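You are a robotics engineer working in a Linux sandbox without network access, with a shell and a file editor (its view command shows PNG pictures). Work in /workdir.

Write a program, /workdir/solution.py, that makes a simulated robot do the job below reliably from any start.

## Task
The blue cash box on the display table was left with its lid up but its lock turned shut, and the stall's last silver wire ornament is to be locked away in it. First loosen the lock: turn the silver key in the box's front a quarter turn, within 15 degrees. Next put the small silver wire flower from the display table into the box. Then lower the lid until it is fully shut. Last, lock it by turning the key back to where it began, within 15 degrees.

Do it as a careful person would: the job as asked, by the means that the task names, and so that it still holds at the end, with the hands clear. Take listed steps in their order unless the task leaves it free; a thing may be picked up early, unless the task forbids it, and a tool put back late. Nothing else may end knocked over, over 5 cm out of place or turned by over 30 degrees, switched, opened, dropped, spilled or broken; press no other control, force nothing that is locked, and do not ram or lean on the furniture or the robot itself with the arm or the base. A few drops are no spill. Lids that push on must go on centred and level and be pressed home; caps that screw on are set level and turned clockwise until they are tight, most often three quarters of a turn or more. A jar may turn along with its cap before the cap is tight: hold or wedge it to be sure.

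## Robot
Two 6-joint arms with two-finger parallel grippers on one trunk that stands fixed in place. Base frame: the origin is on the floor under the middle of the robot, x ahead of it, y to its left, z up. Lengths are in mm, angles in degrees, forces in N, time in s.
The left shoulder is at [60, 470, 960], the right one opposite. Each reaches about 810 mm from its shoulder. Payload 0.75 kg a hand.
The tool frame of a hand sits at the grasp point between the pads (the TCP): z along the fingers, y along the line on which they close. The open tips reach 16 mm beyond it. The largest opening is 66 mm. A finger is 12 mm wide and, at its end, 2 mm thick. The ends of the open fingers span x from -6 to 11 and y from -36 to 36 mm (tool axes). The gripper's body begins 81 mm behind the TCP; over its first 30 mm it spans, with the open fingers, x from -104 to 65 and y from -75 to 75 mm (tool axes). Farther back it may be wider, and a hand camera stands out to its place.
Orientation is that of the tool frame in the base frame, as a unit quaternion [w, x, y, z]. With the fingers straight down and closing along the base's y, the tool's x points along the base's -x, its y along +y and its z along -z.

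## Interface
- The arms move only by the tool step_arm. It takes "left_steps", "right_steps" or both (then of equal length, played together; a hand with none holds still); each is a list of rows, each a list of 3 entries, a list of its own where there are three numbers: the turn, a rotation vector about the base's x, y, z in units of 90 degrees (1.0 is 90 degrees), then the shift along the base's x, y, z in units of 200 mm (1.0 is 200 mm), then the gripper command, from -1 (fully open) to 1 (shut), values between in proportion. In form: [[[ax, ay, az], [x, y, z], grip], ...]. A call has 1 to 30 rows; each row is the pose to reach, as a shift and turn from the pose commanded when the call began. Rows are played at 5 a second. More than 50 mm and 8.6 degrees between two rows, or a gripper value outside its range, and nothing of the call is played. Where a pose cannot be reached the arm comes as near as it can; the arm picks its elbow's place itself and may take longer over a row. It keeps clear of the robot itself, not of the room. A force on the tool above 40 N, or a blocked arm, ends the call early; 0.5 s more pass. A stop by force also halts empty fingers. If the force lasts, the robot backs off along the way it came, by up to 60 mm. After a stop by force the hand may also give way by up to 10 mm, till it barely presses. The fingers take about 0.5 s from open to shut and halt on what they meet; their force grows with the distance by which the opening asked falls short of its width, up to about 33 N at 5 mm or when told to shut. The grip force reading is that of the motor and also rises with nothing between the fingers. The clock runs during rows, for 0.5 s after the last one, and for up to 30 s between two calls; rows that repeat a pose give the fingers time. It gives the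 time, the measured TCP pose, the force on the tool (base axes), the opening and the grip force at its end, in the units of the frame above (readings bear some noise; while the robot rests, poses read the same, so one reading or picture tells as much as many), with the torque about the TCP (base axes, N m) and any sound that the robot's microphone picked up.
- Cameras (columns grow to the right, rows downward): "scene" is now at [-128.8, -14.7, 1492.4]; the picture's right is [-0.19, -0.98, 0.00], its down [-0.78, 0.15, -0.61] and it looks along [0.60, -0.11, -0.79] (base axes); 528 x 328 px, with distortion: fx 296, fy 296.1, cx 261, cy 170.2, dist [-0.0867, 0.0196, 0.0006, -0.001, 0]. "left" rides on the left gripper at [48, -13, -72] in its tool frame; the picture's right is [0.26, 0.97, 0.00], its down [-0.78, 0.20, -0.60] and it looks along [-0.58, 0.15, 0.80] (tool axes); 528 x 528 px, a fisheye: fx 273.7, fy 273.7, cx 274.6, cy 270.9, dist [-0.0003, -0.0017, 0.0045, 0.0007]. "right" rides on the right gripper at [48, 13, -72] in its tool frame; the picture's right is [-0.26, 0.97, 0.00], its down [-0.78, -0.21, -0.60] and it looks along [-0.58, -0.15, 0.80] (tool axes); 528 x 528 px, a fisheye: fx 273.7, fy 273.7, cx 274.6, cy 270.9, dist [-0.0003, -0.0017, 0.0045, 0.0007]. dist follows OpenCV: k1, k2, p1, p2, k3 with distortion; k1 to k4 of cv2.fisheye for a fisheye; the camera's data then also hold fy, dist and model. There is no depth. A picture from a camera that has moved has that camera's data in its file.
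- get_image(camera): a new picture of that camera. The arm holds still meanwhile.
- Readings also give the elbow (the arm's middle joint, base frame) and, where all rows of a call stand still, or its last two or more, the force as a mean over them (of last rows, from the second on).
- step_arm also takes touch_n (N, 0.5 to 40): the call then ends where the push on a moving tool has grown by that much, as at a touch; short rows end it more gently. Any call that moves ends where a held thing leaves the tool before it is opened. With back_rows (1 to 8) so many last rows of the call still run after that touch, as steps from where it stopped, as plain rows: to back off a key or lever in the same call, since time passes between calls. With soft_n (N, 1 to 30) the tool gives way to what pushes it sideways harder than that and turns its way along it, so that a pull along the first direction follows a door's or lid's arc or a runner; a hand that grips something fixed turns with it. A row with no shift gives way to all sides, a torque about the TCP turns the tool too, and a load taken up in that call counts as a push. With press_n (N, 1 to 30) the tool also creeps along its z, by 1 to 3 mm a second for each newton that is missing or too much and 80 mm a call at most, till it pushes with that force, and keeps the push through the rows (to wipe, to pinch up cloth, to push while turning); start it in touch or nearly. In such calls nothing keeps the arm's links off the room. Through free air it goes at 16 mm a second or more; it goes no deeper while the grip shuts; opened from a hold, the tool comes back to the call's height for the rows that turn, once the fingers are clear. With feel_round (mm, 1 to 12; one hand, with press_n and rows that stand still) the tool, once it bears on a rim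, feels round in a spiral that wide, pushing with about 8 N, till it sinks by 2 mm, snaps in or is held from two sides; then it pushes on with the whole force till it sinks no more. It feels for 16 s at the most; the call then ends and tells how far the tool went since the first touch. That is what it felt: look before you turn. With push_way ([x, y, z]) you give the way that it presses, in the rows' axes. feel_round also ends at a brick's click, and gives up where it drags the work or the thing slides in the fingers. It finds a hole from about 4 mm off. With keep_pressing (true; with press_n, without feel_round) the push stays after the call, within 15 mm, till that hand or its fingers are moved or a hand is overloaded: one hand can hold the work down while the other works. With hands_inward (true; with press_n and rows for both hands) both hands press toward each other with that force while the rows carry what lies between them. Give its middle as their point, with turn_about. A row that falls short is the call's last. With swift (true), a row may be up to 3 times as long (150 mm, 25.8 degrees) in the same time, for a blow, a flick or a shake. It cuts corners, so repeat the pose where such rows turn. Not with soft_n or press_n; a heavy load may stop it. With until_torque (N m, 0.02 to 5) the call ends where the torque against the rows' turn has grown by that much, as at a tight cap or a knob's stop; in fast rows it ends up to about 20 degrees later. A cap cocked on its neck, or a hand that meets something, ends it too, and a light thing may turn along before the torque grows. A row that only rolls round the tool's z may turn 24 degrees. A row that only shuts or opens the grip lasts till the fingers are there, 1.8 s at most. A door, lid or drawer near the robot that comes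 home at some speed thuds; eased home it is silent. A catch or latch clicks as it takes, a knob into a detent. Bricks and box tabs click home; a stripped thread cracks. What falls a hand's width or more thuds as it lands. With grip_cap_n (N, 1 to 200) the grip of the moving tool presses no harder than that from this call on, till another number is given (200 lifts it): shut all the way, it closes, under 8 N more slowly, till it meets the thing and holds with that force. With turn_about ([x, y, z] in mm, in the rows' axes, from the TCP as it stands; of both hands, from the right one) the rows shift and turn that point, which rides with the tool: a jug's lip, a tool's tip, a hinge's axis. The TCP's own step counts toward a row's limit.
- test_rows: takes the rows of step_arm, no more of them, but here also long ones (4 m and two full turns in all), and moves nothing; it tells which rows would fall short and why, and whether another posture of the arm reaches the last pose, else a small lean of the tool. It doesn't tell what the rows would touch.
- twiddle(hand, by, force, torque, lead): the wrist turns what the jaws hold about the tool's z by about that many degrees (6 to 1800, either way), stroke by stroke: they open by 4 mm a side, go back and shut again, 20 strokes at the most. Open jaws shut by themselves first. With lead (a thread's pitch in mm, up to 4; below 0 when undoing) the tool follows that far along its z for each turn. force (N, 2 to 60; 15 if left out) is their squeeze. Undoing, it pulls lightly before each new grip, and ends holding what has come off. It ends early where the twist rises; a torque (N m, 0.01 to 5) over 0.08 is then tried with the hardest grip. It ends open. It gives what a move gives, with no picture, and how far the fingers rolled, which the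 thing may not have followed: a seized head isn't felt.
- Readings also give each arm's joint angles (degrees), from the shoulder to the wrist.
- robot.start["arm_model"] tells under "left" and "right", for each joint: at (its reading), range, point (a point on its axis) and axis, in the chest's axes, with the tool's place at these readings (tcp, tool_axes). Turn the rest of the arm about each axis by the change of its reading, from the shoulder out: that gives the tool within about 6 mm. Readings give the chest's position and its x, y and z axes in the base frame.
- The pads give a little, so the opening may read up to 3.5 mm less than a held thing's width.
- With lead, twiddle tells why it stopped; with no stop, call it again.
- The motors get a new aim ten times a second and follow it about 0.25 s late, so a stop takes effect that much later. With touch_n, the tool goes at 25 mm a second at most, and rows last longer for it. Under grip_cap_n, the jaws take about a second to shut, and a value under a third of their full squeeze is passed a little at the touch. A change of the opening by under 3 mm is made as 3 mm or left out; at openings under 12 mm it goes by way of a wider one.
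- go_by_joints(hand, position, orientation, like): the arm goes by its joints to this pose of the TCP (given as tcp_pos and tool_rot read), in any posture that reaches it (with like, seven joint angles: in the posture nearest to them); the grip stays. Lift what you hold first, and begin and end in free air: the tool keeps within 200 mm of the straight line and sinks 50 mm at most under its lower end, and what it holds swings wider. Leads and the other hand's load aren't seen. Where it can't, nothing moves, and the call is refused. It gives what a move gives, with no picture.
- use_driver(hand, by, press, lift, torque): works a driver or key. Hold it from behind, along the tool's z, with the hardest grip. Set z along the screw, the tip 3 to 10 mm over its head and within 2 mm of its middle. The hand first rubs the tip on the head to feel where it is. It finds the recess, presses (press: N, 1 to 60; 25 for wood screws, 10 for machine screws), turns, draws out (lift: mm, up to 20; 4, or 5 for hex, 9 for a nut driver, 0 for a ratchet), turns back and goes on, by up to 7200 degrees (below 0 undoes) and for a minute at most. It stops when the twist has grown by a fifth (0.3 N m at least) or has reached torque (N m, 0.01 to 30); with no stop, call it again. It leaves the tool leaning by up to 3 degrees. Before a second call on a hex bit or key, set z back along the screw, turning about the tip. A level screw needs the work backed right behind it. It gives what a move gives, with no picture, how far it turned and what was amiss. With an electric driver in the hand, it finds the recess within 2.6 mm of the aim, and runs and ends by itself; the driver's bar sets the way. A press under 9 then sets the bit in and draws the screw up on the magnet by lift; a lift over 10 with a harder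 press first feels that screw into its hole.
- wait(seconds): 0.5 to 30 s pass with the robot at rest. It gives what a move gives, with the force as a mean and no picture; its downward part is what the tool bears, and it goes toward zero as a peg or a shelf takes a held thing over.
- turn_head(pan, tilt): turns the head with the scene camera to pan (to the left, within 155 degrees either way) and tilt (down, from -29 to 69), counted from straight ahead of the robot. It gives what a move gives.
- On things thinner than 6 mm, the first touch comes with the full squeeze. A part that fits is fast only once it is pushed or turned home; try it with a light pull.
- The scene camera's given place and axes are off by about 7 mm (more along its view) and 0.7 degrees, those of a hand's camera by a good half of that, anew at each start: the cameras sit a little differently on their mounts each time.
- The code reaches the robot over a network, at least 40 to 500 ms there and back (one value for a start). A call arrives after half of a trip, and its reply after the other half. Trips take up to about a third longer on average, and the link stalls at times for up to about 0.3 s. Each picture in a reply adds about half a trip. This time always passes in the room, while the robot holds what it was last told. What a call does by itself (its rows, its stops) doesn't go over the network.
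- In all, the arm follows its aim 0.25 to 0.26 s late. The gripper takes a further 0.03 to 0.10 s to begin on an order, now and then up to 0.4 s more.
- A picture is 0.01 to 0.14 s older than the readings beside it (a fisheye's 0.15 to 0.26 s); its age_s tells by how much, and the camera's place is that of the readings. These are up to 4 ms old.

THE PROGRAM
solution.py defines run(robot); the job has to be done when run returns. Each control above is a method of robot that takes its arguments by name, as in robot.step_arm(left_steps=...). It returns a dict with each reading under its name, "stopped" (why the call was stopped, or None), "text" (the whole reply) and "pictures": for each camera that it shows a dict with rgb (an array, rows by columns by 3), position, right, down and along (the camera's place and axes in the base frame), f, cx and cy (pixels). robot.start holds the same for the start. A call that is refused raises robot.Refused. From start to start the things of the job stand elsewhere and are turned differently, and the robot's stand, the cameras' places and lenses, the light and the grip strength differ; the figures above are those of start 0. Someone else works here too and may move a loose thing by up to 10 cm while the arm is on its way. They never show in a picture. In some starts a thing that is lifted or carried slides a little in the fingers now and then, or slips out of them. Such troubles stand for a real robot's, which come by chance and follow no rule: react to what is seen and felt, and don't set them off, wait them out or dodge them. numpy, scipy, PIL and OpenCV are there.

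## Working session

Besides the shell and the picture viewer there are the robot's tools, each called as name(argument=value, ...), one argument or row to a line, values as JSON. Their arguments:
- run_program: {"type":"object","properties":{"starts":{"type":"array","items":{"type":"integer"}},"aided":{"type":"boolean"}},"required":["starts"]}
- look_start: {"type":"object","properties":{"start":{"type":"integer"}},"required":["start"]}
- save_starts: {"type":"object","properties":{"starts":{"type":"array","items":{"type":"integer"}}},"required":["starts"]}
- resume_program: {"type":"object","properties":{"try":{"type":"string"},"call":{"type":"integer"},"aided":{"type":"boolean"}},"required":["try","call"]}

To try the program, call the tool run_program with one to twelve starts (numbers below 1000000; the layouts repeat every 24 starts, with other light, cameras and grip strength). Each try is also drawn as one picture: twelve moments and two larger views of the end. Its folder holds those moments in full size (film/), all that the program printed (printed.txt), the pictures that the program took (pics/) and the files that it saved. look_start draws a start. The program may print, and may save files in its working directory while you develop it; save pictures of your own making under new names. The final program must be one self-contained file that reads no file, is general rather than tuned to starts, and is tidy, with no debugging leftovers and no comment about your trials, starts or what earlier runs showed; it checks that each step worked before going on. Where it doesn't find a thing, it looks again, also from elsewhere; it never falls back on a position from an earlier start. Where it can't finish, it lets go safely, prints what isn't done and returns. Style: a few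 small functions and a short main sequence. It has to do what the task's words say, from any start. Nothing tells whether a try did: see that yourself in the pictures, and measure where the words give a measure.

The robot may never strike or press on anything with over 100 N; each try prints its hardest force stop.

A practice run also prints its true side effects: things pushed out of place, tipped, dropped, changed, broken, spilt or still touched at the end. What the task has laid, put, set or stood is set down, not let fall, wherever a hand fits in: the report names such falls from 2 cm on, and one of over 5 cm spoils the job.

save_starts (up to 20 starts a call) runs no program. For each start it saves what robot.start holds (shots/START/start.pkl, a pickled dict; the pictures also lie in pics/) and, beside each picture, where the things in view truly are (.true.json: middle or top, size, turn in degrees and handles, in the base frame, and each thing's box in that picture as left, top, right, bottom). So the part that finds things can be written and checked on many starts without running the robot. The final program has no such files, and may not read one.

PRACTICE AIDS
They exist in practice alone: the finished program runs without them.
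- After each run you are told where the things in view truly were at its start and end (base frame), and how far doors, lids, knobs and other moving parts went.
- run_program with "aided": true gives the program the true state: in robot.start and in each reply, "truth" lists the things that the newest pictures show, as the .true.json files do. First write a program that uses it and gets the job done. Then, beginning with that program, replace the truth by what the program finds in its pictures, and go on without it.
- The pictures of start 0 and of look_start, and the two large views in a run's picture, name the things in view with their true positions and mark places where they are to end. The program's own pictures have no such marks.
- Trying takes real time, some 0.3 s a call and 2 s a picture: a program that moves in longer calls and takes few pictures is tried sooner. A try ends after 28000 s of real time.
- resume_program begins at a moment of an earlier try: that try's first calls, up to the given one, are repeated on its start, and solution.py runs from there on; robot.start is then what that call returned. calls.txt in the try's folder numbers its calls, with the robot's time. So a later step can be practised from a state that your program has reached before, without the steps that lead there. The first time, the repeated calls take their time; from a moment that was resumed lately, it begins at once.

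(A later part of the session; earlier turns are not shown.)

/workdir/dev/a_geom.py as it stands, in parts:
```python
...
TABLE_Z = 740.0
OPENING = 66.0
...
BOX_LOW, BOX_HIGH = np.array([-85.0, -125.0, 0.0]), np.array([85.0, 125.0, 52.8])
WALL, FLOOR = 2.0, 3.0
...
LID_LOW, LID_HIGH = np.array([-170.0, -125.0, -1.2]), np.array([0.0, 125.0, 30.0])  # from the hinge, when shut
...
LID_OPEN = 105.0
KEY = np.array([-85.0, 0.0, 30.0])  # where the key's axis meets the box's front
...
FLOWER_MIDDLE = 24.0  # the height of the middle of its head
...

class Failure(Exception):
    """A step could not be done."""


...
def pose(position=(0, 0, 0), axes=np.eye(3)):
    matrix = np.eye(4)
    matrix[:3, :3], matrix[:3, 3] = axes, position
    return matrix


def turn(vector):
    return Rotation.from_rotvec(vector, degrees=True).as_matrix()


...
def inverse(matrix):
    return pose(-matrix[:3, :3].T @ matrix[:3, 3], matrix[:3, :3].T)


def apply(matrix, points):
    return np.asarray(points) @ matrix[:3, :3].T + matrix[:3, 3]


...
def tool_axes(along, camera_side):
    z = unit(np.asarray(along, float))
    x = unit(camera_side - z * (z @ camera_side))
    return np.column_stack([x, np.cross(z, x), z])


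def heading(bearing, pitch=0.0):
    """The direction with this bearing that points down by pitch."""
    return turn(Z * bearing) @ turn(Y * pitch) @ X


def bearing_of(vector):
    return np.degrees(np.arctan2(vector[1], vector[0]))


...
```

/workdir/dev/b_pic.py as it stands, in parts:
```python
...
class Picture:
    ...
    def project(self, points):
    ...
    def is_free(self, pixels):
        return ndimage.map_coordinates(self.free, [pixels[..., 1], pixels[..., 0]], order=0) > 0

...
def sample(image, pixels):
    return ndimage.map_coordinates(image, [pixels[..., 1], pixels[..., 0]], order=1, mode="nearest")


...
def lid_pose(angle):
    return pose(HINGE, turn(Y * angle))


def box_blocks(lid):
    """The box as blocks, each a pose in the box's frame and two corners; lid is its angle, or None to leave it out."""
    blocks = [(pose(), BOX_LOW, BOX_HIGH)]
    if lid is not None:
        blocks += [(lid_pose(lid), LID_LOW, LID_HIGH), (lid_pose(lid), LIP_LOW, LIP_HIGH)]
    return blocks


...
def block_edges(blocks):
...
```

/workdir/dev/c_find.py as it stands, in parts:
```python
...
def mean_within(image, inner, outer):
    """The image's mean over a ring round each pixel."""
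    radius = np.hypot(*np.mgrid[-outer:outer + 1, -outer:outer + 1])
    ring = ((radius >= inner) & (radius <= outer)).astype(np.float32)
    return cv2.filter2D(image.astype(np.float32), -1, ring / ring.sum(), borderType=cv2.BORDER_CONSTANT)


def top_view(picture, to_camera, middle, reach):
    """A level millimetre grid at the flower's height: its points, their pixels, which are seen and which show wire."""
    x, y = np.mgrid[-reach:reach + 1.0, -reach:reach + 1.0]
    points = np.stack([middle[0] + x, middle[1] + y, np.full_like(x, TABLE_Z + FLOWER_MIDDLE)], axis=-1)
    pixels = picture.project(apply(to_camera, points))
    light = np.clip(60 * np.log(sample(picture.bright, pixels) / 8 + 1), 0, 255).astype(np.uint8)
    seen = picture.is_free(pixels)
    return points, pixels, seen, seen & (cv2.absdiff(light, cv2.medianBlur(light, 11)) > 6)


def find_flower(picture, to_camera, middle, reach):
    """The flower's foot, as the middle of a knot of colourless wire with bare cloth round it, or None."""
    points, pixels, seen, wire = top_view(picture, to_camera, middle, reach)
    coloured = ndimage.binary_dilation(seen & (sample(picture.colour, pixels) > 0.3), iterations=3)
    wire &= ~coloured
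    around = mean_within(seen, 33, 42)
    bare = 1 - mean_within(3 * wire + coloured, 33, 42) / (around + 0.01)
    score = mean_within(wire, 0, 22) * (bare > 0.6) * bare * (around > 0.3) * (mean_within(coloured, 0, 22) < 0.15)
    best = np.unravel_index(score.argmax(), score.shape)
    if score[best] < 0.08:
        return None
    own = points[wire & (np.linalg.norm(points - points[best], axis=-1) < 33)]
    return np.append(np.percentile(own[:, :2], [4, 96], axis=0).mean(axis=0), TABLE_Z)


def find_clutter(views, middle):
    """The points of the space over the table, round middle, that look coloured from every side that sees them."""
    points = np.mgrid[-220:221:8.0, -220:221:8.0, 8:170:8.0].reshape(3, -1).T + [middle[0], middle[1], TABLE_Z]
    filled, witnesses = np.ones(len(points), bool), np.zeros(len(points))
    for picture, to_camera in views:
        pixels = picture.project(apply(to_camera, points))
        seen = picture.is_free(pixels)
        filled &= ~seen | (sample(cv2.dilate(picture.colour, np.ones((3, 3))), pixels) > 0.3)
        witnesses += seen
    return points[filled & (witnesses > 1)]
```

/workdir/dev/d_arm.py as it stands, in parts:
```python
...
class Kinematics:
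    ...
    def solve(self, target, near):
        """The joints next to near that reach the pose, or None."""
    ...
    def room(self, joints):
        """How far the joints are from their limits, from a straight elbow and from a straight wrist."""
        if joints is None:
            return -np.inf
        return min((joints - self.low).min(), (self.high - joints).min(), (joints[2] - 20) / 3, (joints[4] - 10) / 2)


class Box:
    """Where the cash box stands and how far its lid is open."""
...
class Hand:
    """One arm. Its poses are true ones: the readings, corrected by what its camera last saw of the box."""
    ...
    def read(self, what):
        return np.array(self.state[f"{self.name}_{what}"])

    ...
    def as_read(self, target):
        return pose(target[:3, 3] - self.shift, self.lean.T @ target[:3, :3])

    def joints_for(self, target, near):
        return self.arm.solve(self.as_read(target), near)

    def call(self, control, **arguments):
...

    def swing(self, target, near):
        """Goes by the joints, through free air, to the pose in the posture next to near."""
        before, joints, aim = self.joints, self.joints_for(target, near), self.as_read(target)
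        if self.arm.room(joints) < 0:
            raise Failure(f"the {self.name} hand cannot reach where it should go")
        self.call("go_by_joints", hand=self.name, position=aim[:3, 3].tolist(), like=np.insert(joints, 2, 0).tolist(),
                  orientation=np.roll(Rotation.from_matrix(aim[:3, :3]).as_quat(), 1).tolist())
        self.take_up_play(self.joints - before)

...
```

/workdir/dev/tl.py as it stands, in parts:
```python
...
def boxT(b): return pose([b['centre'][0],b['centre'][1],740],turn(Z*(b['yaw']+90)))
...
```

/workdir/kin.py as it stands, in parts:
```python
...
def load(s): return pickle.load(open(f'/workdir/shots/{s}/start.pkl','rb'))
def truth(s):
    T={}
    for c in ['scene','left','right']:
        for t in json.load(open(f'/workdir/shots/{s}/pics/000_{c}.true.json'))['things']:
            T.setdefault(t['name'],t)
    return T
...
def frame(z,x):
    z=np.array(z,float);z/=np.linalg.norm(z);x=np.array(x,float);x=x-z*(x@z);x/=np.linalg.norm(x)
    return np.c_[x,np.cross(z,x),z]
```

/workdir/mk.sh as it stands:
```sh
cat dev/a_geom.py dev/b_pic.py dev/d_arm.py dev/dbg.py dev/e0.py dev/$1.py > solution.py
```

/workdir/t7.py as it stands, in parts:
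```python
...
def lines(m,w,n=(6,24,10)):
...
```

```bash
cd /workdir && cut -c1-330 runs/014_start43/printed.txt
```

```text
mount True [ 48.1 -12.6 -77.2]
mount True [ 49.7  12.1 -70.3]
  [2.0] l step_arm  box-rel [ 278.6  300.2 1053.7] q [ 38. -16. 108.   0.  87.  38.] w 66.0 0.1 F [10. -8.  5.] M [0.3 0.3 0. ]  
  [4.0] r step_arm  box-rel [ 278.  -301.5 1056. ] q [ 38. -16. 108.   0.  87.  38.] w 66.0 0.1 F [10.  8.  7.] M [-0.2  0.2 -0. ]  
  locate True (array([573.7, 143.1, 740. ]), np.float64(23.9))
  [10.1] r go_by_joints  box-rel [ -99.9 -139.5  108.8] q [  47.   46.   70.  -28.   28. -140.] w 66.0 0.0 F [-14. -16.   3.] M [-0.2  0.2 -0.2]  
  [11.3] r step_arm  box-rel [ -65.9 -128.3  118.1] q [  46.   52.   55.  -23.   33. -146.] w 66.0 0.0 F [-19. -19.   2.] M [-0.1  0.  -0. ]  
[ 0.8 -1.5 -1.9]
  [12.2] r step_arm  box-rel [ -56.1 -123.1  120.2] q [  46.   55.   50.  -21.   36. -148.] w 66.0 0.1 F [-21. -23.   1.] M [ 0.2 -0.2  0.1]  
[0.4 0.4 0.2]
  [13.2] r step_arm  box-rel [ -46.9 -118.9  119. ] q [  47.   58.   44.  -21.   38. -149.] w 66.0 0.1 F [-22. -24.   2.] M [ 0.3 -0.2  0.1]  
[-0.3  1.2 -1. ]
  [14.2] r step_arm  box-rel [ -39.6 -119.   120.1] q [  46.   61.   38.  -19.   41. -152.] w 66.0 0.1 F [-24. -25.   1.] M [ 0.2 -0.2  0.1]  
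[ 0.6 -1.5  0.1]
  [15.2] r step_arm  box-rel [ -34.6 -114.8  118.3] q [  46.   64.   34.  -18.   43. -153.] w 66.0 0.0 F [-25. -28.   2.] M [ 0.2 -0.3  0.1]  
[-0.9  0.3 -1.7]
  [16.1] r step_arm  box-rel [ -29.2 -114.5  120.4] q [  46.   66.   28.  -18.   46. -154.] w 66.0 0.0 F [-24. -26.   1.] M [ 0.1 -0.2  0.1]  
[1.  0.1 0.4]
  [17.1] r step_arm  box-rel [ -54.3 -122.5  119.6] q [  47.   56.   48.  -22.   37. -148.] w 66.0 0.0 F [22. 22. -3.] M [-0.1  0.2 -0.1]  
[ 1.8  1.7 -0.4]
  [18.2] r step_arm  box-rel [ -32.9 -115.5  119.8] q [  46.   64.   33.  -18.   43. -153.] w 66.0 0.1 F [-23. -24.   1.] M [ 0.1 -0.2  0.1]  
[-2.  -2.4 -0.2]
  [19.3] r step_arm  box-rel [ -37.  -114.6   92.2] q [  47.   64.   37.  -20.   39. -150.] w 66.0 0.0 F [6. 6. 5.] M [-0.2  0.2 -0.1]  
[-1.7  0.9  2.2]
  [20.7] r step_arm  box-rel [ -34.4 -116.4  113.6] q [  46.   64.   32.  -18.   44. -153.] w 66.0 0.0 F [-4. -3. -8.] M [ 0.2 -0.2  0.1]  
[ 1.4  0.3 -6.4]
  [21.8] r step_arm  box-rel [ -38.7 -114.8   86.5] q [  47.   64.   38.  -21.   38. -150.] w 66.0 0.3 F [12. 11.  2.] M [-0.2  0.2 -0.1]  
[-3.2 -0.  -3.5]
  [23.4] r step_arm  box-rel [ -31.1 -117.4  123.9] q [  46.   64.   31.  -18.   44. -154.] w 66.0 0.1 F [-3. -3. -8.] M [ 0.1 -0.3  0.1]  
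[4.8 0.7 3.9]
  [24.7] r step_arm  box-rel [ -93.6 -136.2  128. ] q [  47.   45.   69.  -29.   28. -140.] w 66.0 0.1 F [17. 18. -5.] M [-0.2  0.2 -0.1]  
  [26.1] r step_arm  box-rel [ -34.5 -116.6  117.1] q [  46.   64.   34.  -18.   43. -153.] w 66.0 0.0 F [-23. -23.   2.] M [ 0.1 -0.2  0.1]  
  [27.4] r step_arm  box-rel [ -92.7 -134.2  122.1] q [  47.   46.   68.  -29.   28. -140.] w 66.0 0.1 F [18. 19. -6.] M [-0.2  0.2 -0.1]  
```

```bash
cd /workdir && python3 - <<'E'
s=open('dev/a_geom.py').read()
s=s.replace('''

class Failure''','''FINGER_SECTIONS = np.array([[-70, -28, 26, 32], [-46, -24, 29, 32], [-20, -15, 15.4, 18], [16.5, -1.7, 7.9, 2.3]])
GRIPPER_BLOCKS = [[[-22, -75, -92], [22, 75, -70]], [[22, -33, -88], [65, 33, -62]],
                  [[-104, -21, -125], [-60, 21, -85]], [[-60, -35, -200], [40, 35, -92]]]
TIP = np.array([3.0, 0.0, 16.4])
POSTURE = np.array([50.0, 35.0, 80.0, -55.0, 50.0, -80.0])  # the joints of either arm over the table, roughly


class Failure''')
open('dev/a_geom.py','w').write(s)
s=open('dev/c_find.py').read()
a=s.index('def top_view');b=s.index('def find_clutter')
s=s[:a]+'''def top_view(picture, to_camera, middle, reach):
    """A level millimetre grid through the flower's head: its points, their pixels, lightness and thin lines."""
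    x, y = np.mgrid[-reach:reach + 1.0, -reach:reach + 1.0]
    points = np.stack([middle[0] + x, middle[1] + y, np.full_like(x, TABLE_Z + FLOWER_MIDDLE)], axis=-1)
    pixels = picture.project(apply(to_camera, points))
    light = np.clip(60 * np.log(sample(picture.bright, pixels) / 8 + 1), 0, 255).astype(np.uint8)
    return points, pixels, light, picture.is_free(pixels) & (cv2.absdiff(light, cv2.medianBlur(light, 11)) > 6)


def find_flower(picture, to_camera, middle, reach):
    """The flower, a knot of colourless wire with bare cloth round it: its foot and its head's bearing, or None."""
    points, pixels, light, wire = top_view(picture, to_camera, middle, reach + 42)
    seen = picture.is_free(pixels)
    coloured = ndimage.binary_dilation(seen & (sample(picture.colour, pixels) > 0.3), iterations=3)
    if not (seen & ~coloured).any():
        return None
    dark = seen & (cv2.medianBlur(light, 15) < np.percentile(light[seen & ~coloured], 70) - 30)
    wire &= ~coloured & ~dark
    around = mean_within(seen, 33, 42)
    bare = 1 - mean_within(np.maximum(3 * wire, coloured | dark), 33, 42) / (around + 0.01)
    possible = (bare > 0.55) & (around > 0.3) & (mean_within(coloured, 0, 30) < 0.2)
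    score = (mean_within(wire, 0, 22) * bare * possible)[42:-42, 42:-42]
    if score.max() < 0.08:
        return None
    best = points[42:-42, 42:-42].reshape(-1, 3)[score.argmax()]
    own = points[wire & (np.linalg.norm(points - best, axis=-1) < 32)][:, :2]
    axes = np.linalg.eigh(np.cov(own.T))[1]
    centre = axes @ np.percentile(own @ axes, [4, 96], axis=0).mean(axis=0)
    return np.append(centre, TABLE_Z), bearing_of(axes[:, 1])


'''+s[b:]
open('dev/c_find.py','w').write(s)
s=open('dev/d_arm.py').read()
s=s.replace("(joints[2] - 20) / 3, (joints[4] - 10) / 2)","(joints[2] - 32) / 2, (joints[4] - 10) / 2)")
s=s.replace('''    def joints_for(self, target, near):
        return self.arm.solve(self.as_read(target), near)
''','''    def joints_for(self, target):
        """The joints that reach the pose with the elbow up and the wrist bent down, or None."""
        joints = self.arm.solve(self.as_read(target), POSTURE)
        if joints is not None and joints[4] < 0:
            joints[3:] = joints[3:] * [1, -1, 1] + [180, 0, 180]
        return None if joints is None else (joints + 180) % 360 - 180

    def room_along(self, path):
        """The least room that the joints have on the way through these poses."""
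        joints = self.joints_for(path[0])
        room = self.arm.room(joints)
        for step in path[1:]:
            if room < 0:
                break
            joints = self.arm.solve(self.as_read(step), joints)
            room = min(room, self.arm.room(joints))
        return room
''')
s=s.replace('''    def swing(self, target, near):
        """Goes by the joints, through free air, to the pose in the posture next to near."""
        before, joints, aim = self.joints, self.joints_for(target, near), self.as_read(target)''','''    def swing(self, target):
        """Goes by the joints, through free air, to the pose."""
        before, joints, aim = self.joints, self.joints_for(target), self.as_read(target)''')
open('dev/d_arm.py','w').write(s)
E
cat > dev/e_plan.py <<'E'


# ---------------------------------------------------------------- choosing how to reach

def gripper_blocks(opening):
    """The low and the high corners of blocks that enclose the gripper, in the tool frame."""
    blocks = list(GRIPPER_BLOCKS)
    cuts = [16.5, 11, 5, -1, -7, -13, -20, -28, -37, -46, -70]
    for front, back in zip(cuts, cuts[1:]):
        low, high, thickness = (np.interp(back, FINGER_SECTIONS[:, 0], size) for size in FINGER_SECTIONS.T[1:])
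        for y in (opening / 2, -opening / 2 - thickness):
            blocks.append([[low, y, back], [high, y + thickness, front]])
    return np.array(blocks, float).transpose(1, 0, 2)


def clearance(tool, blocks, points):
    """How far the gripper at this pose is from the nearest of the points, or from the table."""
    low, high = blocks
    local = apply(inverse(tool), points)[:, None]
    gaps = np.linalg.norm(np.maximum(np.maximum(low - local, local - high), 0), axis=2)
    bottom = tool[2, 3] + np.minimum(low * tool[2, :3], high * tool[2, :3]).sum(axis=1).min()
    return min(gaps.min(), bottom - TABLE_Z)


def raised(tool, height):
    return pose(height * Z) @ tool


def drawn_back(tool, way):
    return tool @ pose(-way * Z)


def camera_up(tip, bearing, pitch):
    """The tool's pose with the fingertips at this point, closing level, and its camera on top."""
    return pose(tip, tool_axes(heading(bearing, pitch), Z)) @ pose(-TIP)


def key_grip(box, angle, yaw, pitch):
    """The pose that pinches the key's bow when it is turned by this angle."""
    along, face = heading(yaw, pitch), turn(-X * angle) @ Y
    return box.pose @ pose(KEY - 29 * X, tool_axes(along, np.cross(along, face))) @ pose(-11 * Z)


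def plan_key(hands, box, start, goal):
    """The hand, and its yaw and pitch, that can turn the key from start to goal with the most room."""
    def merit(hand, yaw, pitch):
        grip = key_grip(box, start, yaw, pitch)
        rolls = np.linspace(0, goal - start + np.sign(goal - start) * 22, 3)
        path = [drawn_back(grip, 80)] + [grip @ pose(axes=turn(-Z * roll)) for roll in rolls]
        room = hand.room_along(path)
        return min(room, 9) - 0.2 * abs(yaw) - 0.3 * (pitch - 39) if room > 1 else -np.inf

    ways = [(hand, yaw, pitch) for hand in hands for yaw in (0, -8, 8, -16, 16) for pitch in (39, 45)]
    return best_of(ways, merit, "the key is out of reach")


def best_of(ways, merit, trouble):
    merits = [merit(*way) for way in ways]
    if max(merits, default=-np.inf) == -np.inf:
        raise Failure(trouble)
    return ways[int(np.argmax(merits))]


def across(head, bearing):
    """By how much the flower's head lies across the fingers."""
    return abs((head - bearing + 90) % 180 - 90)


def flower_grip(foot, head, bearing, pitch):
    """The pose that takes the flower by its head: high up where it is pinched flat, else at its widest."""
    ahead, height = (6, 27) if across(head, bearing) < 50 else (10, 21)
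    return camera_up(foot + ahead * heading(bearing) + height * Z, bearing, pitch)


def flower_approach(grip):
    return [raised(drawn_back(grip, 90), 90), drawn_back(grip, 90), drawn_back(grip, 45), grip]


def plan_pick(hand, foot, head, obstacles):
    """The bearing and pitch from which the hand can take the flower without touching anything else."""
    blocks = gripper_blocks(OPENING)

    def merit(bearing, pitch):
        grip = flower_grip(foot, head, bearing, pitch)
        path = flower_approach(grip) + [raised(grip, 35), raised(grip, 70)]
        room = hand.room_along(path)
        if room < 0.5:
            return -np.inf
        gap = min(clearance(step, blocks, obstacles) for step in path)
        return min(room, 5) + min(gap, 14) - 0.15 * np.clip(across(head, bearing) - 30, 0, 25) - 0.1 * abs(pitch - 45)

    ways = [(hand.side * bearing, pitch) for bearing in range(-40, 71, 10) for pitch in (40, 45, 55, 65)]
    return best_of(ways, merit, "the flower is out of reach")


def plan_release(hand, box, grip, foot, opening):
    """The pose that lets go of the flower, taken at grip, as near to the box's floor as the hand can get."""
    blocks, rim = gripper_blocks(opening), apply(box.pose, block_edges(box_blocks(None))[0])
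    held_pitch, held_foot = np.degrees(np.arcsin(-grip[2, 2])), apply(inverse(grip), foot) * [1, 0, 1]

    def lowest(x, y, bearing, tilt):
        axes = tool_axes(heading(bearing, held_pitch - tilt), Z)
        spot = apply(box.pose, [x, y, FLOOR + FOOT_RADIUS * np.sin(np.radians(tilt))])
        spot += FLOWER_MIDDLE * np.sin(np.radians(tilt)) * heading(bearing)
        for gap in range(2, 41, 3):
            tool = pose(spot + gap * Z - axes @ held_foot, axes)
            if clearance(tool, blocks, rim) > 2:
                return tool, gap
        return tool, np.inf

    def merit(x, y, bearing, tilt):
        tool, gap = lowest(x, y, bearing, tilt)
        room = hand.room_along([tool, raised(tool, 62 - gap)]) if gap < 41 else -1
        to_wall = min(x - BOX_LOW[0], BOX_HIGH[1] - abs(y))
        return 2 * min(room, 3) + 0.3 * min(to_wall, 45) - gap - 0.3 * tilt if room > 0.3 else -np.inf

    ways = [(x, hand.side * y, hand.side * bearing, tilt) for x in (-52, -42, -28, -10) for y in (92, 80, 65)
            for bearing in (-32, -22, -5, 20) for tilt in (0, 6, 12, 18) if held_pitch - tilt > 24]
    return lowest(*best_of(ways, merit, "the inside of the box is out of reach"))


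def lid_grip(box, angle, y, yaw, pitch):
    """The pose with the lid's free edge between the open fingers."""
    lid, along = lid_pose(angle), heading(yaw, pitch)
    edge = apply(lid, [LID_LOW[0], y, LID_HIGH[2] / 2])
    return box.pose @ pose(edge, tool_axes(along, np.cross(lid[:3, 2], along))) @ pose([0, -4, 14])


def lid_arc(box, y, yaw, pitch):
    """The poses that draw the lid over by its corner and lower it on one finger, which slides under its lip."""
    knots = np.array([[15, 27, -5, 30], [45, 27, -15, 42], [85, y, yaw, pitch], [LID_OPEN, y, yaw, pitch]])
    return [lid_grip(box, angle, *(np.interp(angle, knots[:, 0], column) for column in knots.T[1:]))
            for angle in np.linspace(box.lid, 15, 13)]


def plan_lid(hand, box):
    """Where along its edge, and with what yaw and pitch, the hand can take the lid."""
    def merit(y, yaw, pitch):
        arc = lid_arc(box, y, yaw, pitch)
        room = hand.room_along([drawn_back(arc[0], 100)] + arc)
        return min(room, 7) + 0.15 * yaw if room > 0.5 else -np.inf

    ways = [(70, -20, 55), (95, -20, 55), (100, -30, 48), (105, -40, 40), (108, -50, 30), (110, -55, 20)]
    return best_of(ways, merit, "the lid is out of reach")
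E
sed -i 's/^FLOWER_MIDDLE = 24.0 .*/FLOWER_MIDDLE, FOOT_RADIUS = 24.0, 19.0  # the height of the middle of its head; the size of its foot/' dev/a_geom.py
cat > t20.py <<'E'
for f in ('a_geom','b_pic','c_find','d_arm','e_plan','tl'): exec(open(f'/workdir/dev/{f}.py').read())
from kin import load,truth
np.set_printoptions(precision=0)
class R: pass
for s in range(24):
    r=R();r.start=load(s);T=truth(s)
    box=Box(r);box.pose=boxT(T['cash box'])@pose(-3*X)
    L,Rr=Hand(r,'left',box),Hand(r,'right',box)
    def tr(f,*a):
        t=time.time()
        try: return f(*a),round(time.time()-t,1)
        except Failure as e: return None,str(e)
    k1,k2=tr(plan_key,[L,Rr],box,0,90),tr(plan_key,[L,Rr],box,90,0)
    nm=lambda k:(k[0] and (k[0][0].name[0],*k[0][1:]))
    foot=np.array([*T['wire flower']['centre'][:2],740]);head=T['wire flower']['yaw']
    ry=T.get('potted pink roses',{'centre':[538,-250]})['centre'][1]
    g=np.mgrid[-35:36:8,-44:45:8,60:149:8].reshape(3,-1).T;g=g[(g[:,0]/38)**2+(g[:,1]/47)**2<1]+[538,ry,740]
    obs=np.vstack([g,apply(box.pose,block_edges(box_blocks(105))[0])])
    pk=tr(plan_pick,Rr,foot,head,obs)
    out=''
    if pk[0]:
        grip=flower_grip(foot,head,*pk[0]);ac=across(head,pk[0][0])
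        gap=min(clearance(p,gripper_blocks(66),obs) for p in flower_approach(grip))
        rl=tr(plan_release,Rr,box,grip,foot,22 if ac<60 else 58)
        out=f'across {ac:.0f} gap {gap:.0f} '+(f'rel {apply(inverse(box.pose),rl[0][0][:3,3])} p {np.degrees(np.arcsin(-rl[0][0][2,2])):.0f} fall {rl[0][1]} q {Rr.joints_for(rl[0][0])} {rl[1]}' if rl[0] else rl[1])
    print(s,nm(k1),nm(k2),pk,out,tr(plan_lid,L,box)[0])
E
python3 t20.py
```

```text
0 ('l', -16, 39) ('r', -8, 39) ((-40, 45), 0.9) across 34 gap 22 rel [-18. -79.  41.] p 45 fall 2 q [  43.   66.   45.  -31.   30. -137.] 1.1 (100, -30, 48)
1 ('l', 0, 39) ('l', 0, 39) ((-40, 45), 0.9) across 45 gap 22 rel [-35. -68.  47.] p 45 fall 8 q [  51.   64.   47.  -29.   28. -141.] 1.1 (95, -20, 55)
2 ('l', 0, 39) ('l', 0, 39) ((-10, 45), 0.6) across 32 gap 7 rel [-36. -65.  44.] p 45 fall 5 q [  49.   66.   44.  -36.   33. -129.] 1.0 (100, -30, 48)
3 ('l', -16, 39) ('r', 0, 39) ((-30, 45), 0.9) across 42 gap 16 rel [-18. -80.  41.] p 45 fall 2 q [  44.   62.   52.  -36.   27. -131.] 1.0 (100, -30, 48)
4 ('l', 0, 39) ('l', 0, 39) ((40, 65), 0.8) across 36 gap 0 rel [-45. -81.  46.] p 65 fall 2 q [  45.   63.   41.   -7.   51. -164.] 0.8 (105, -40, 40)
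5 ('l', 0, 39) ('l', 0, 39) ((10, 45), 0.5) across 80 gap 3 rel [-46. -66.  55.] p 39 fall 20 q [  51.   69.   40.  -34.   26. -137.] 1.6 (95, -20, 55)
6 ('l', 0, 39) ('l', 0, 39) ((40, 55), 0.6) across 38 gap 0 rel [-34. -82.  44.] p 55 fall 2 q [  45.   62.   47.  -13.   37. -159.] 0.8 (100, -30, 48)
7 ('l', 0, 39) ('l', 0, 39) ((0, 45), 0.6) across 29 gap 0 rel [-36. -65.  44.] p 45 fall 5 q [  49.   66.   44.  -36.   33. -129.] 1.1 (100, -30, 48)
8 ('l', 0, 39) ('l', 0, 39) ((0, 45), 0.6) across 74 gap 6 rel [-32. -65.  44.] p 45 fall 11 q [  49.   67.   42.  -34.   34. -131.] 1.3 (100, -30, 48)
9 ('l', 0, 39) ('l', 0, 39) ((30, 55), 0.7) across 62 gap 6 rel [-45. -65.  48.] p 49 fall 11 q [  49.   68.   36.  -27.   41. -138.] 1.3 (100, -30, 48)
10 ('l', 0, 39) ('l', 0, 39) ((-40, 45), 0.6) across 54 gap 16 rel [-14. -66.  43.] p 39 fall 8 q [  46.   67.   45.  -33.   20. -140.] 1.0 (100, -30, 48)
11 ('l', 0, 39) ('l', 0, 39) ((-40, 45), 0.8) across 39 gap 19 rel [-36. -65.  44.] p 45 fall 5 q [  49.   66.   44.  -36.   33. -129.] 1.3 (100, -30, 48)
12 ('l', -16, 39) ('l', -16, 39) ((-20, 45), 0.7) across 28 gap 22 rel [-37. -80.  48.] p 39 fall 8 q [  45.   68.   43.  -28.   21. -146.] 1.3 (95, -20, 55)
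13 ('l', 0, 39) ('l', 0, 39) ((-30, 40), 1.2) across 61 gap 4 rel [-46. -66.  55.] p 40 fall 23 q [  51.   69.   38.  -32.   28. -139.] 1.4 (95, -20, 55)
14 ('l', 0, 39) ('l', 0, 39) ((0, 45), 0.7) across 48 gap 11 rel [-36. -65.  44.] p 45 fall 5 q [  49.   66.   44.  -36.   33. -129.] 1.3 (100, -30, 48)
15 ('l', 0, 39) ('l', 0, 39) ((0, 45), 1.1) across 11 gap 20 rel [-36. -65.  44.] p 45 fall 5 q [  49.   66.   44.  -36.   33. -129.] 1.2 (100, -30, 48)
16 ('l', 0, 39) ('l', 0, 39) ((10, 45), 0.7) across 76 gap 16 rel [-45. -66.  53.] p 45 fall 20 q [  53.   67.   40.  -28.   33. -141.] 1.6 (95, -20, 55)
17 ('l', 0, 39) ('l', 0, 39) ((-40, 45), 1.0) across 22 gap 22 rel [-36. -65.  44.] p 45 fall 5 q [  49.   66.   44.  -36.   33. -130.] 1.4 (100, -30, 48)
18 ('l', 0, 39) ('l', 0, 39) ((0, 65), 0.6) across 16 gap 9 rel [-35. -81.  48.] p 53 fall 2 q [  45.   65.   41.  -12.   38. -160.] 1.0 (100, -30, 48)
19 ('l', 0, 39) ('l', 0, 39) ((-20, 40), 0.8) across 68 gap 2 rel [-47. -66.  57.] p 34 fall 23 q [  52.   69.   41.  -47.   22. -124.] 1.4 (70, -20, 55)
20 ('l', -8, 39) ('l', -8, 39) ((-20, 45), 0.7) across 81 gap 16 rel [-46. -65.  55.] p 39 fall 20 q [  49.   66.   44.  -34.   23. -138.] 1.6 (70, -20, 55)
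21 ('l', 0, 39) ('l', 0, 39) ((0, 45), 0.8) across 30 gap 0 rel [-17. -67.  41.] p 45 fall 2 q [  48.   68.   41.  -23.   29. -148.] 1.2 (100, -30, 48)
22 ('l', 0, 39) ('l', 0, 39) ((10, 45), 0.4) across 73 gap 4 rel [-46. -66.  55.] p 39 fall 20 q [  51.   68.   40.  -34.   26. -136.] 1.7 (95, -20, 55)
23 None None ((0, 45), 0.7) across 69 gap 15 rel [-57. -65.  59.] p 33 fall 23 q [  43.   67.   45.  -40.   14. -135.] 1.8 (100, -30, 48)
```

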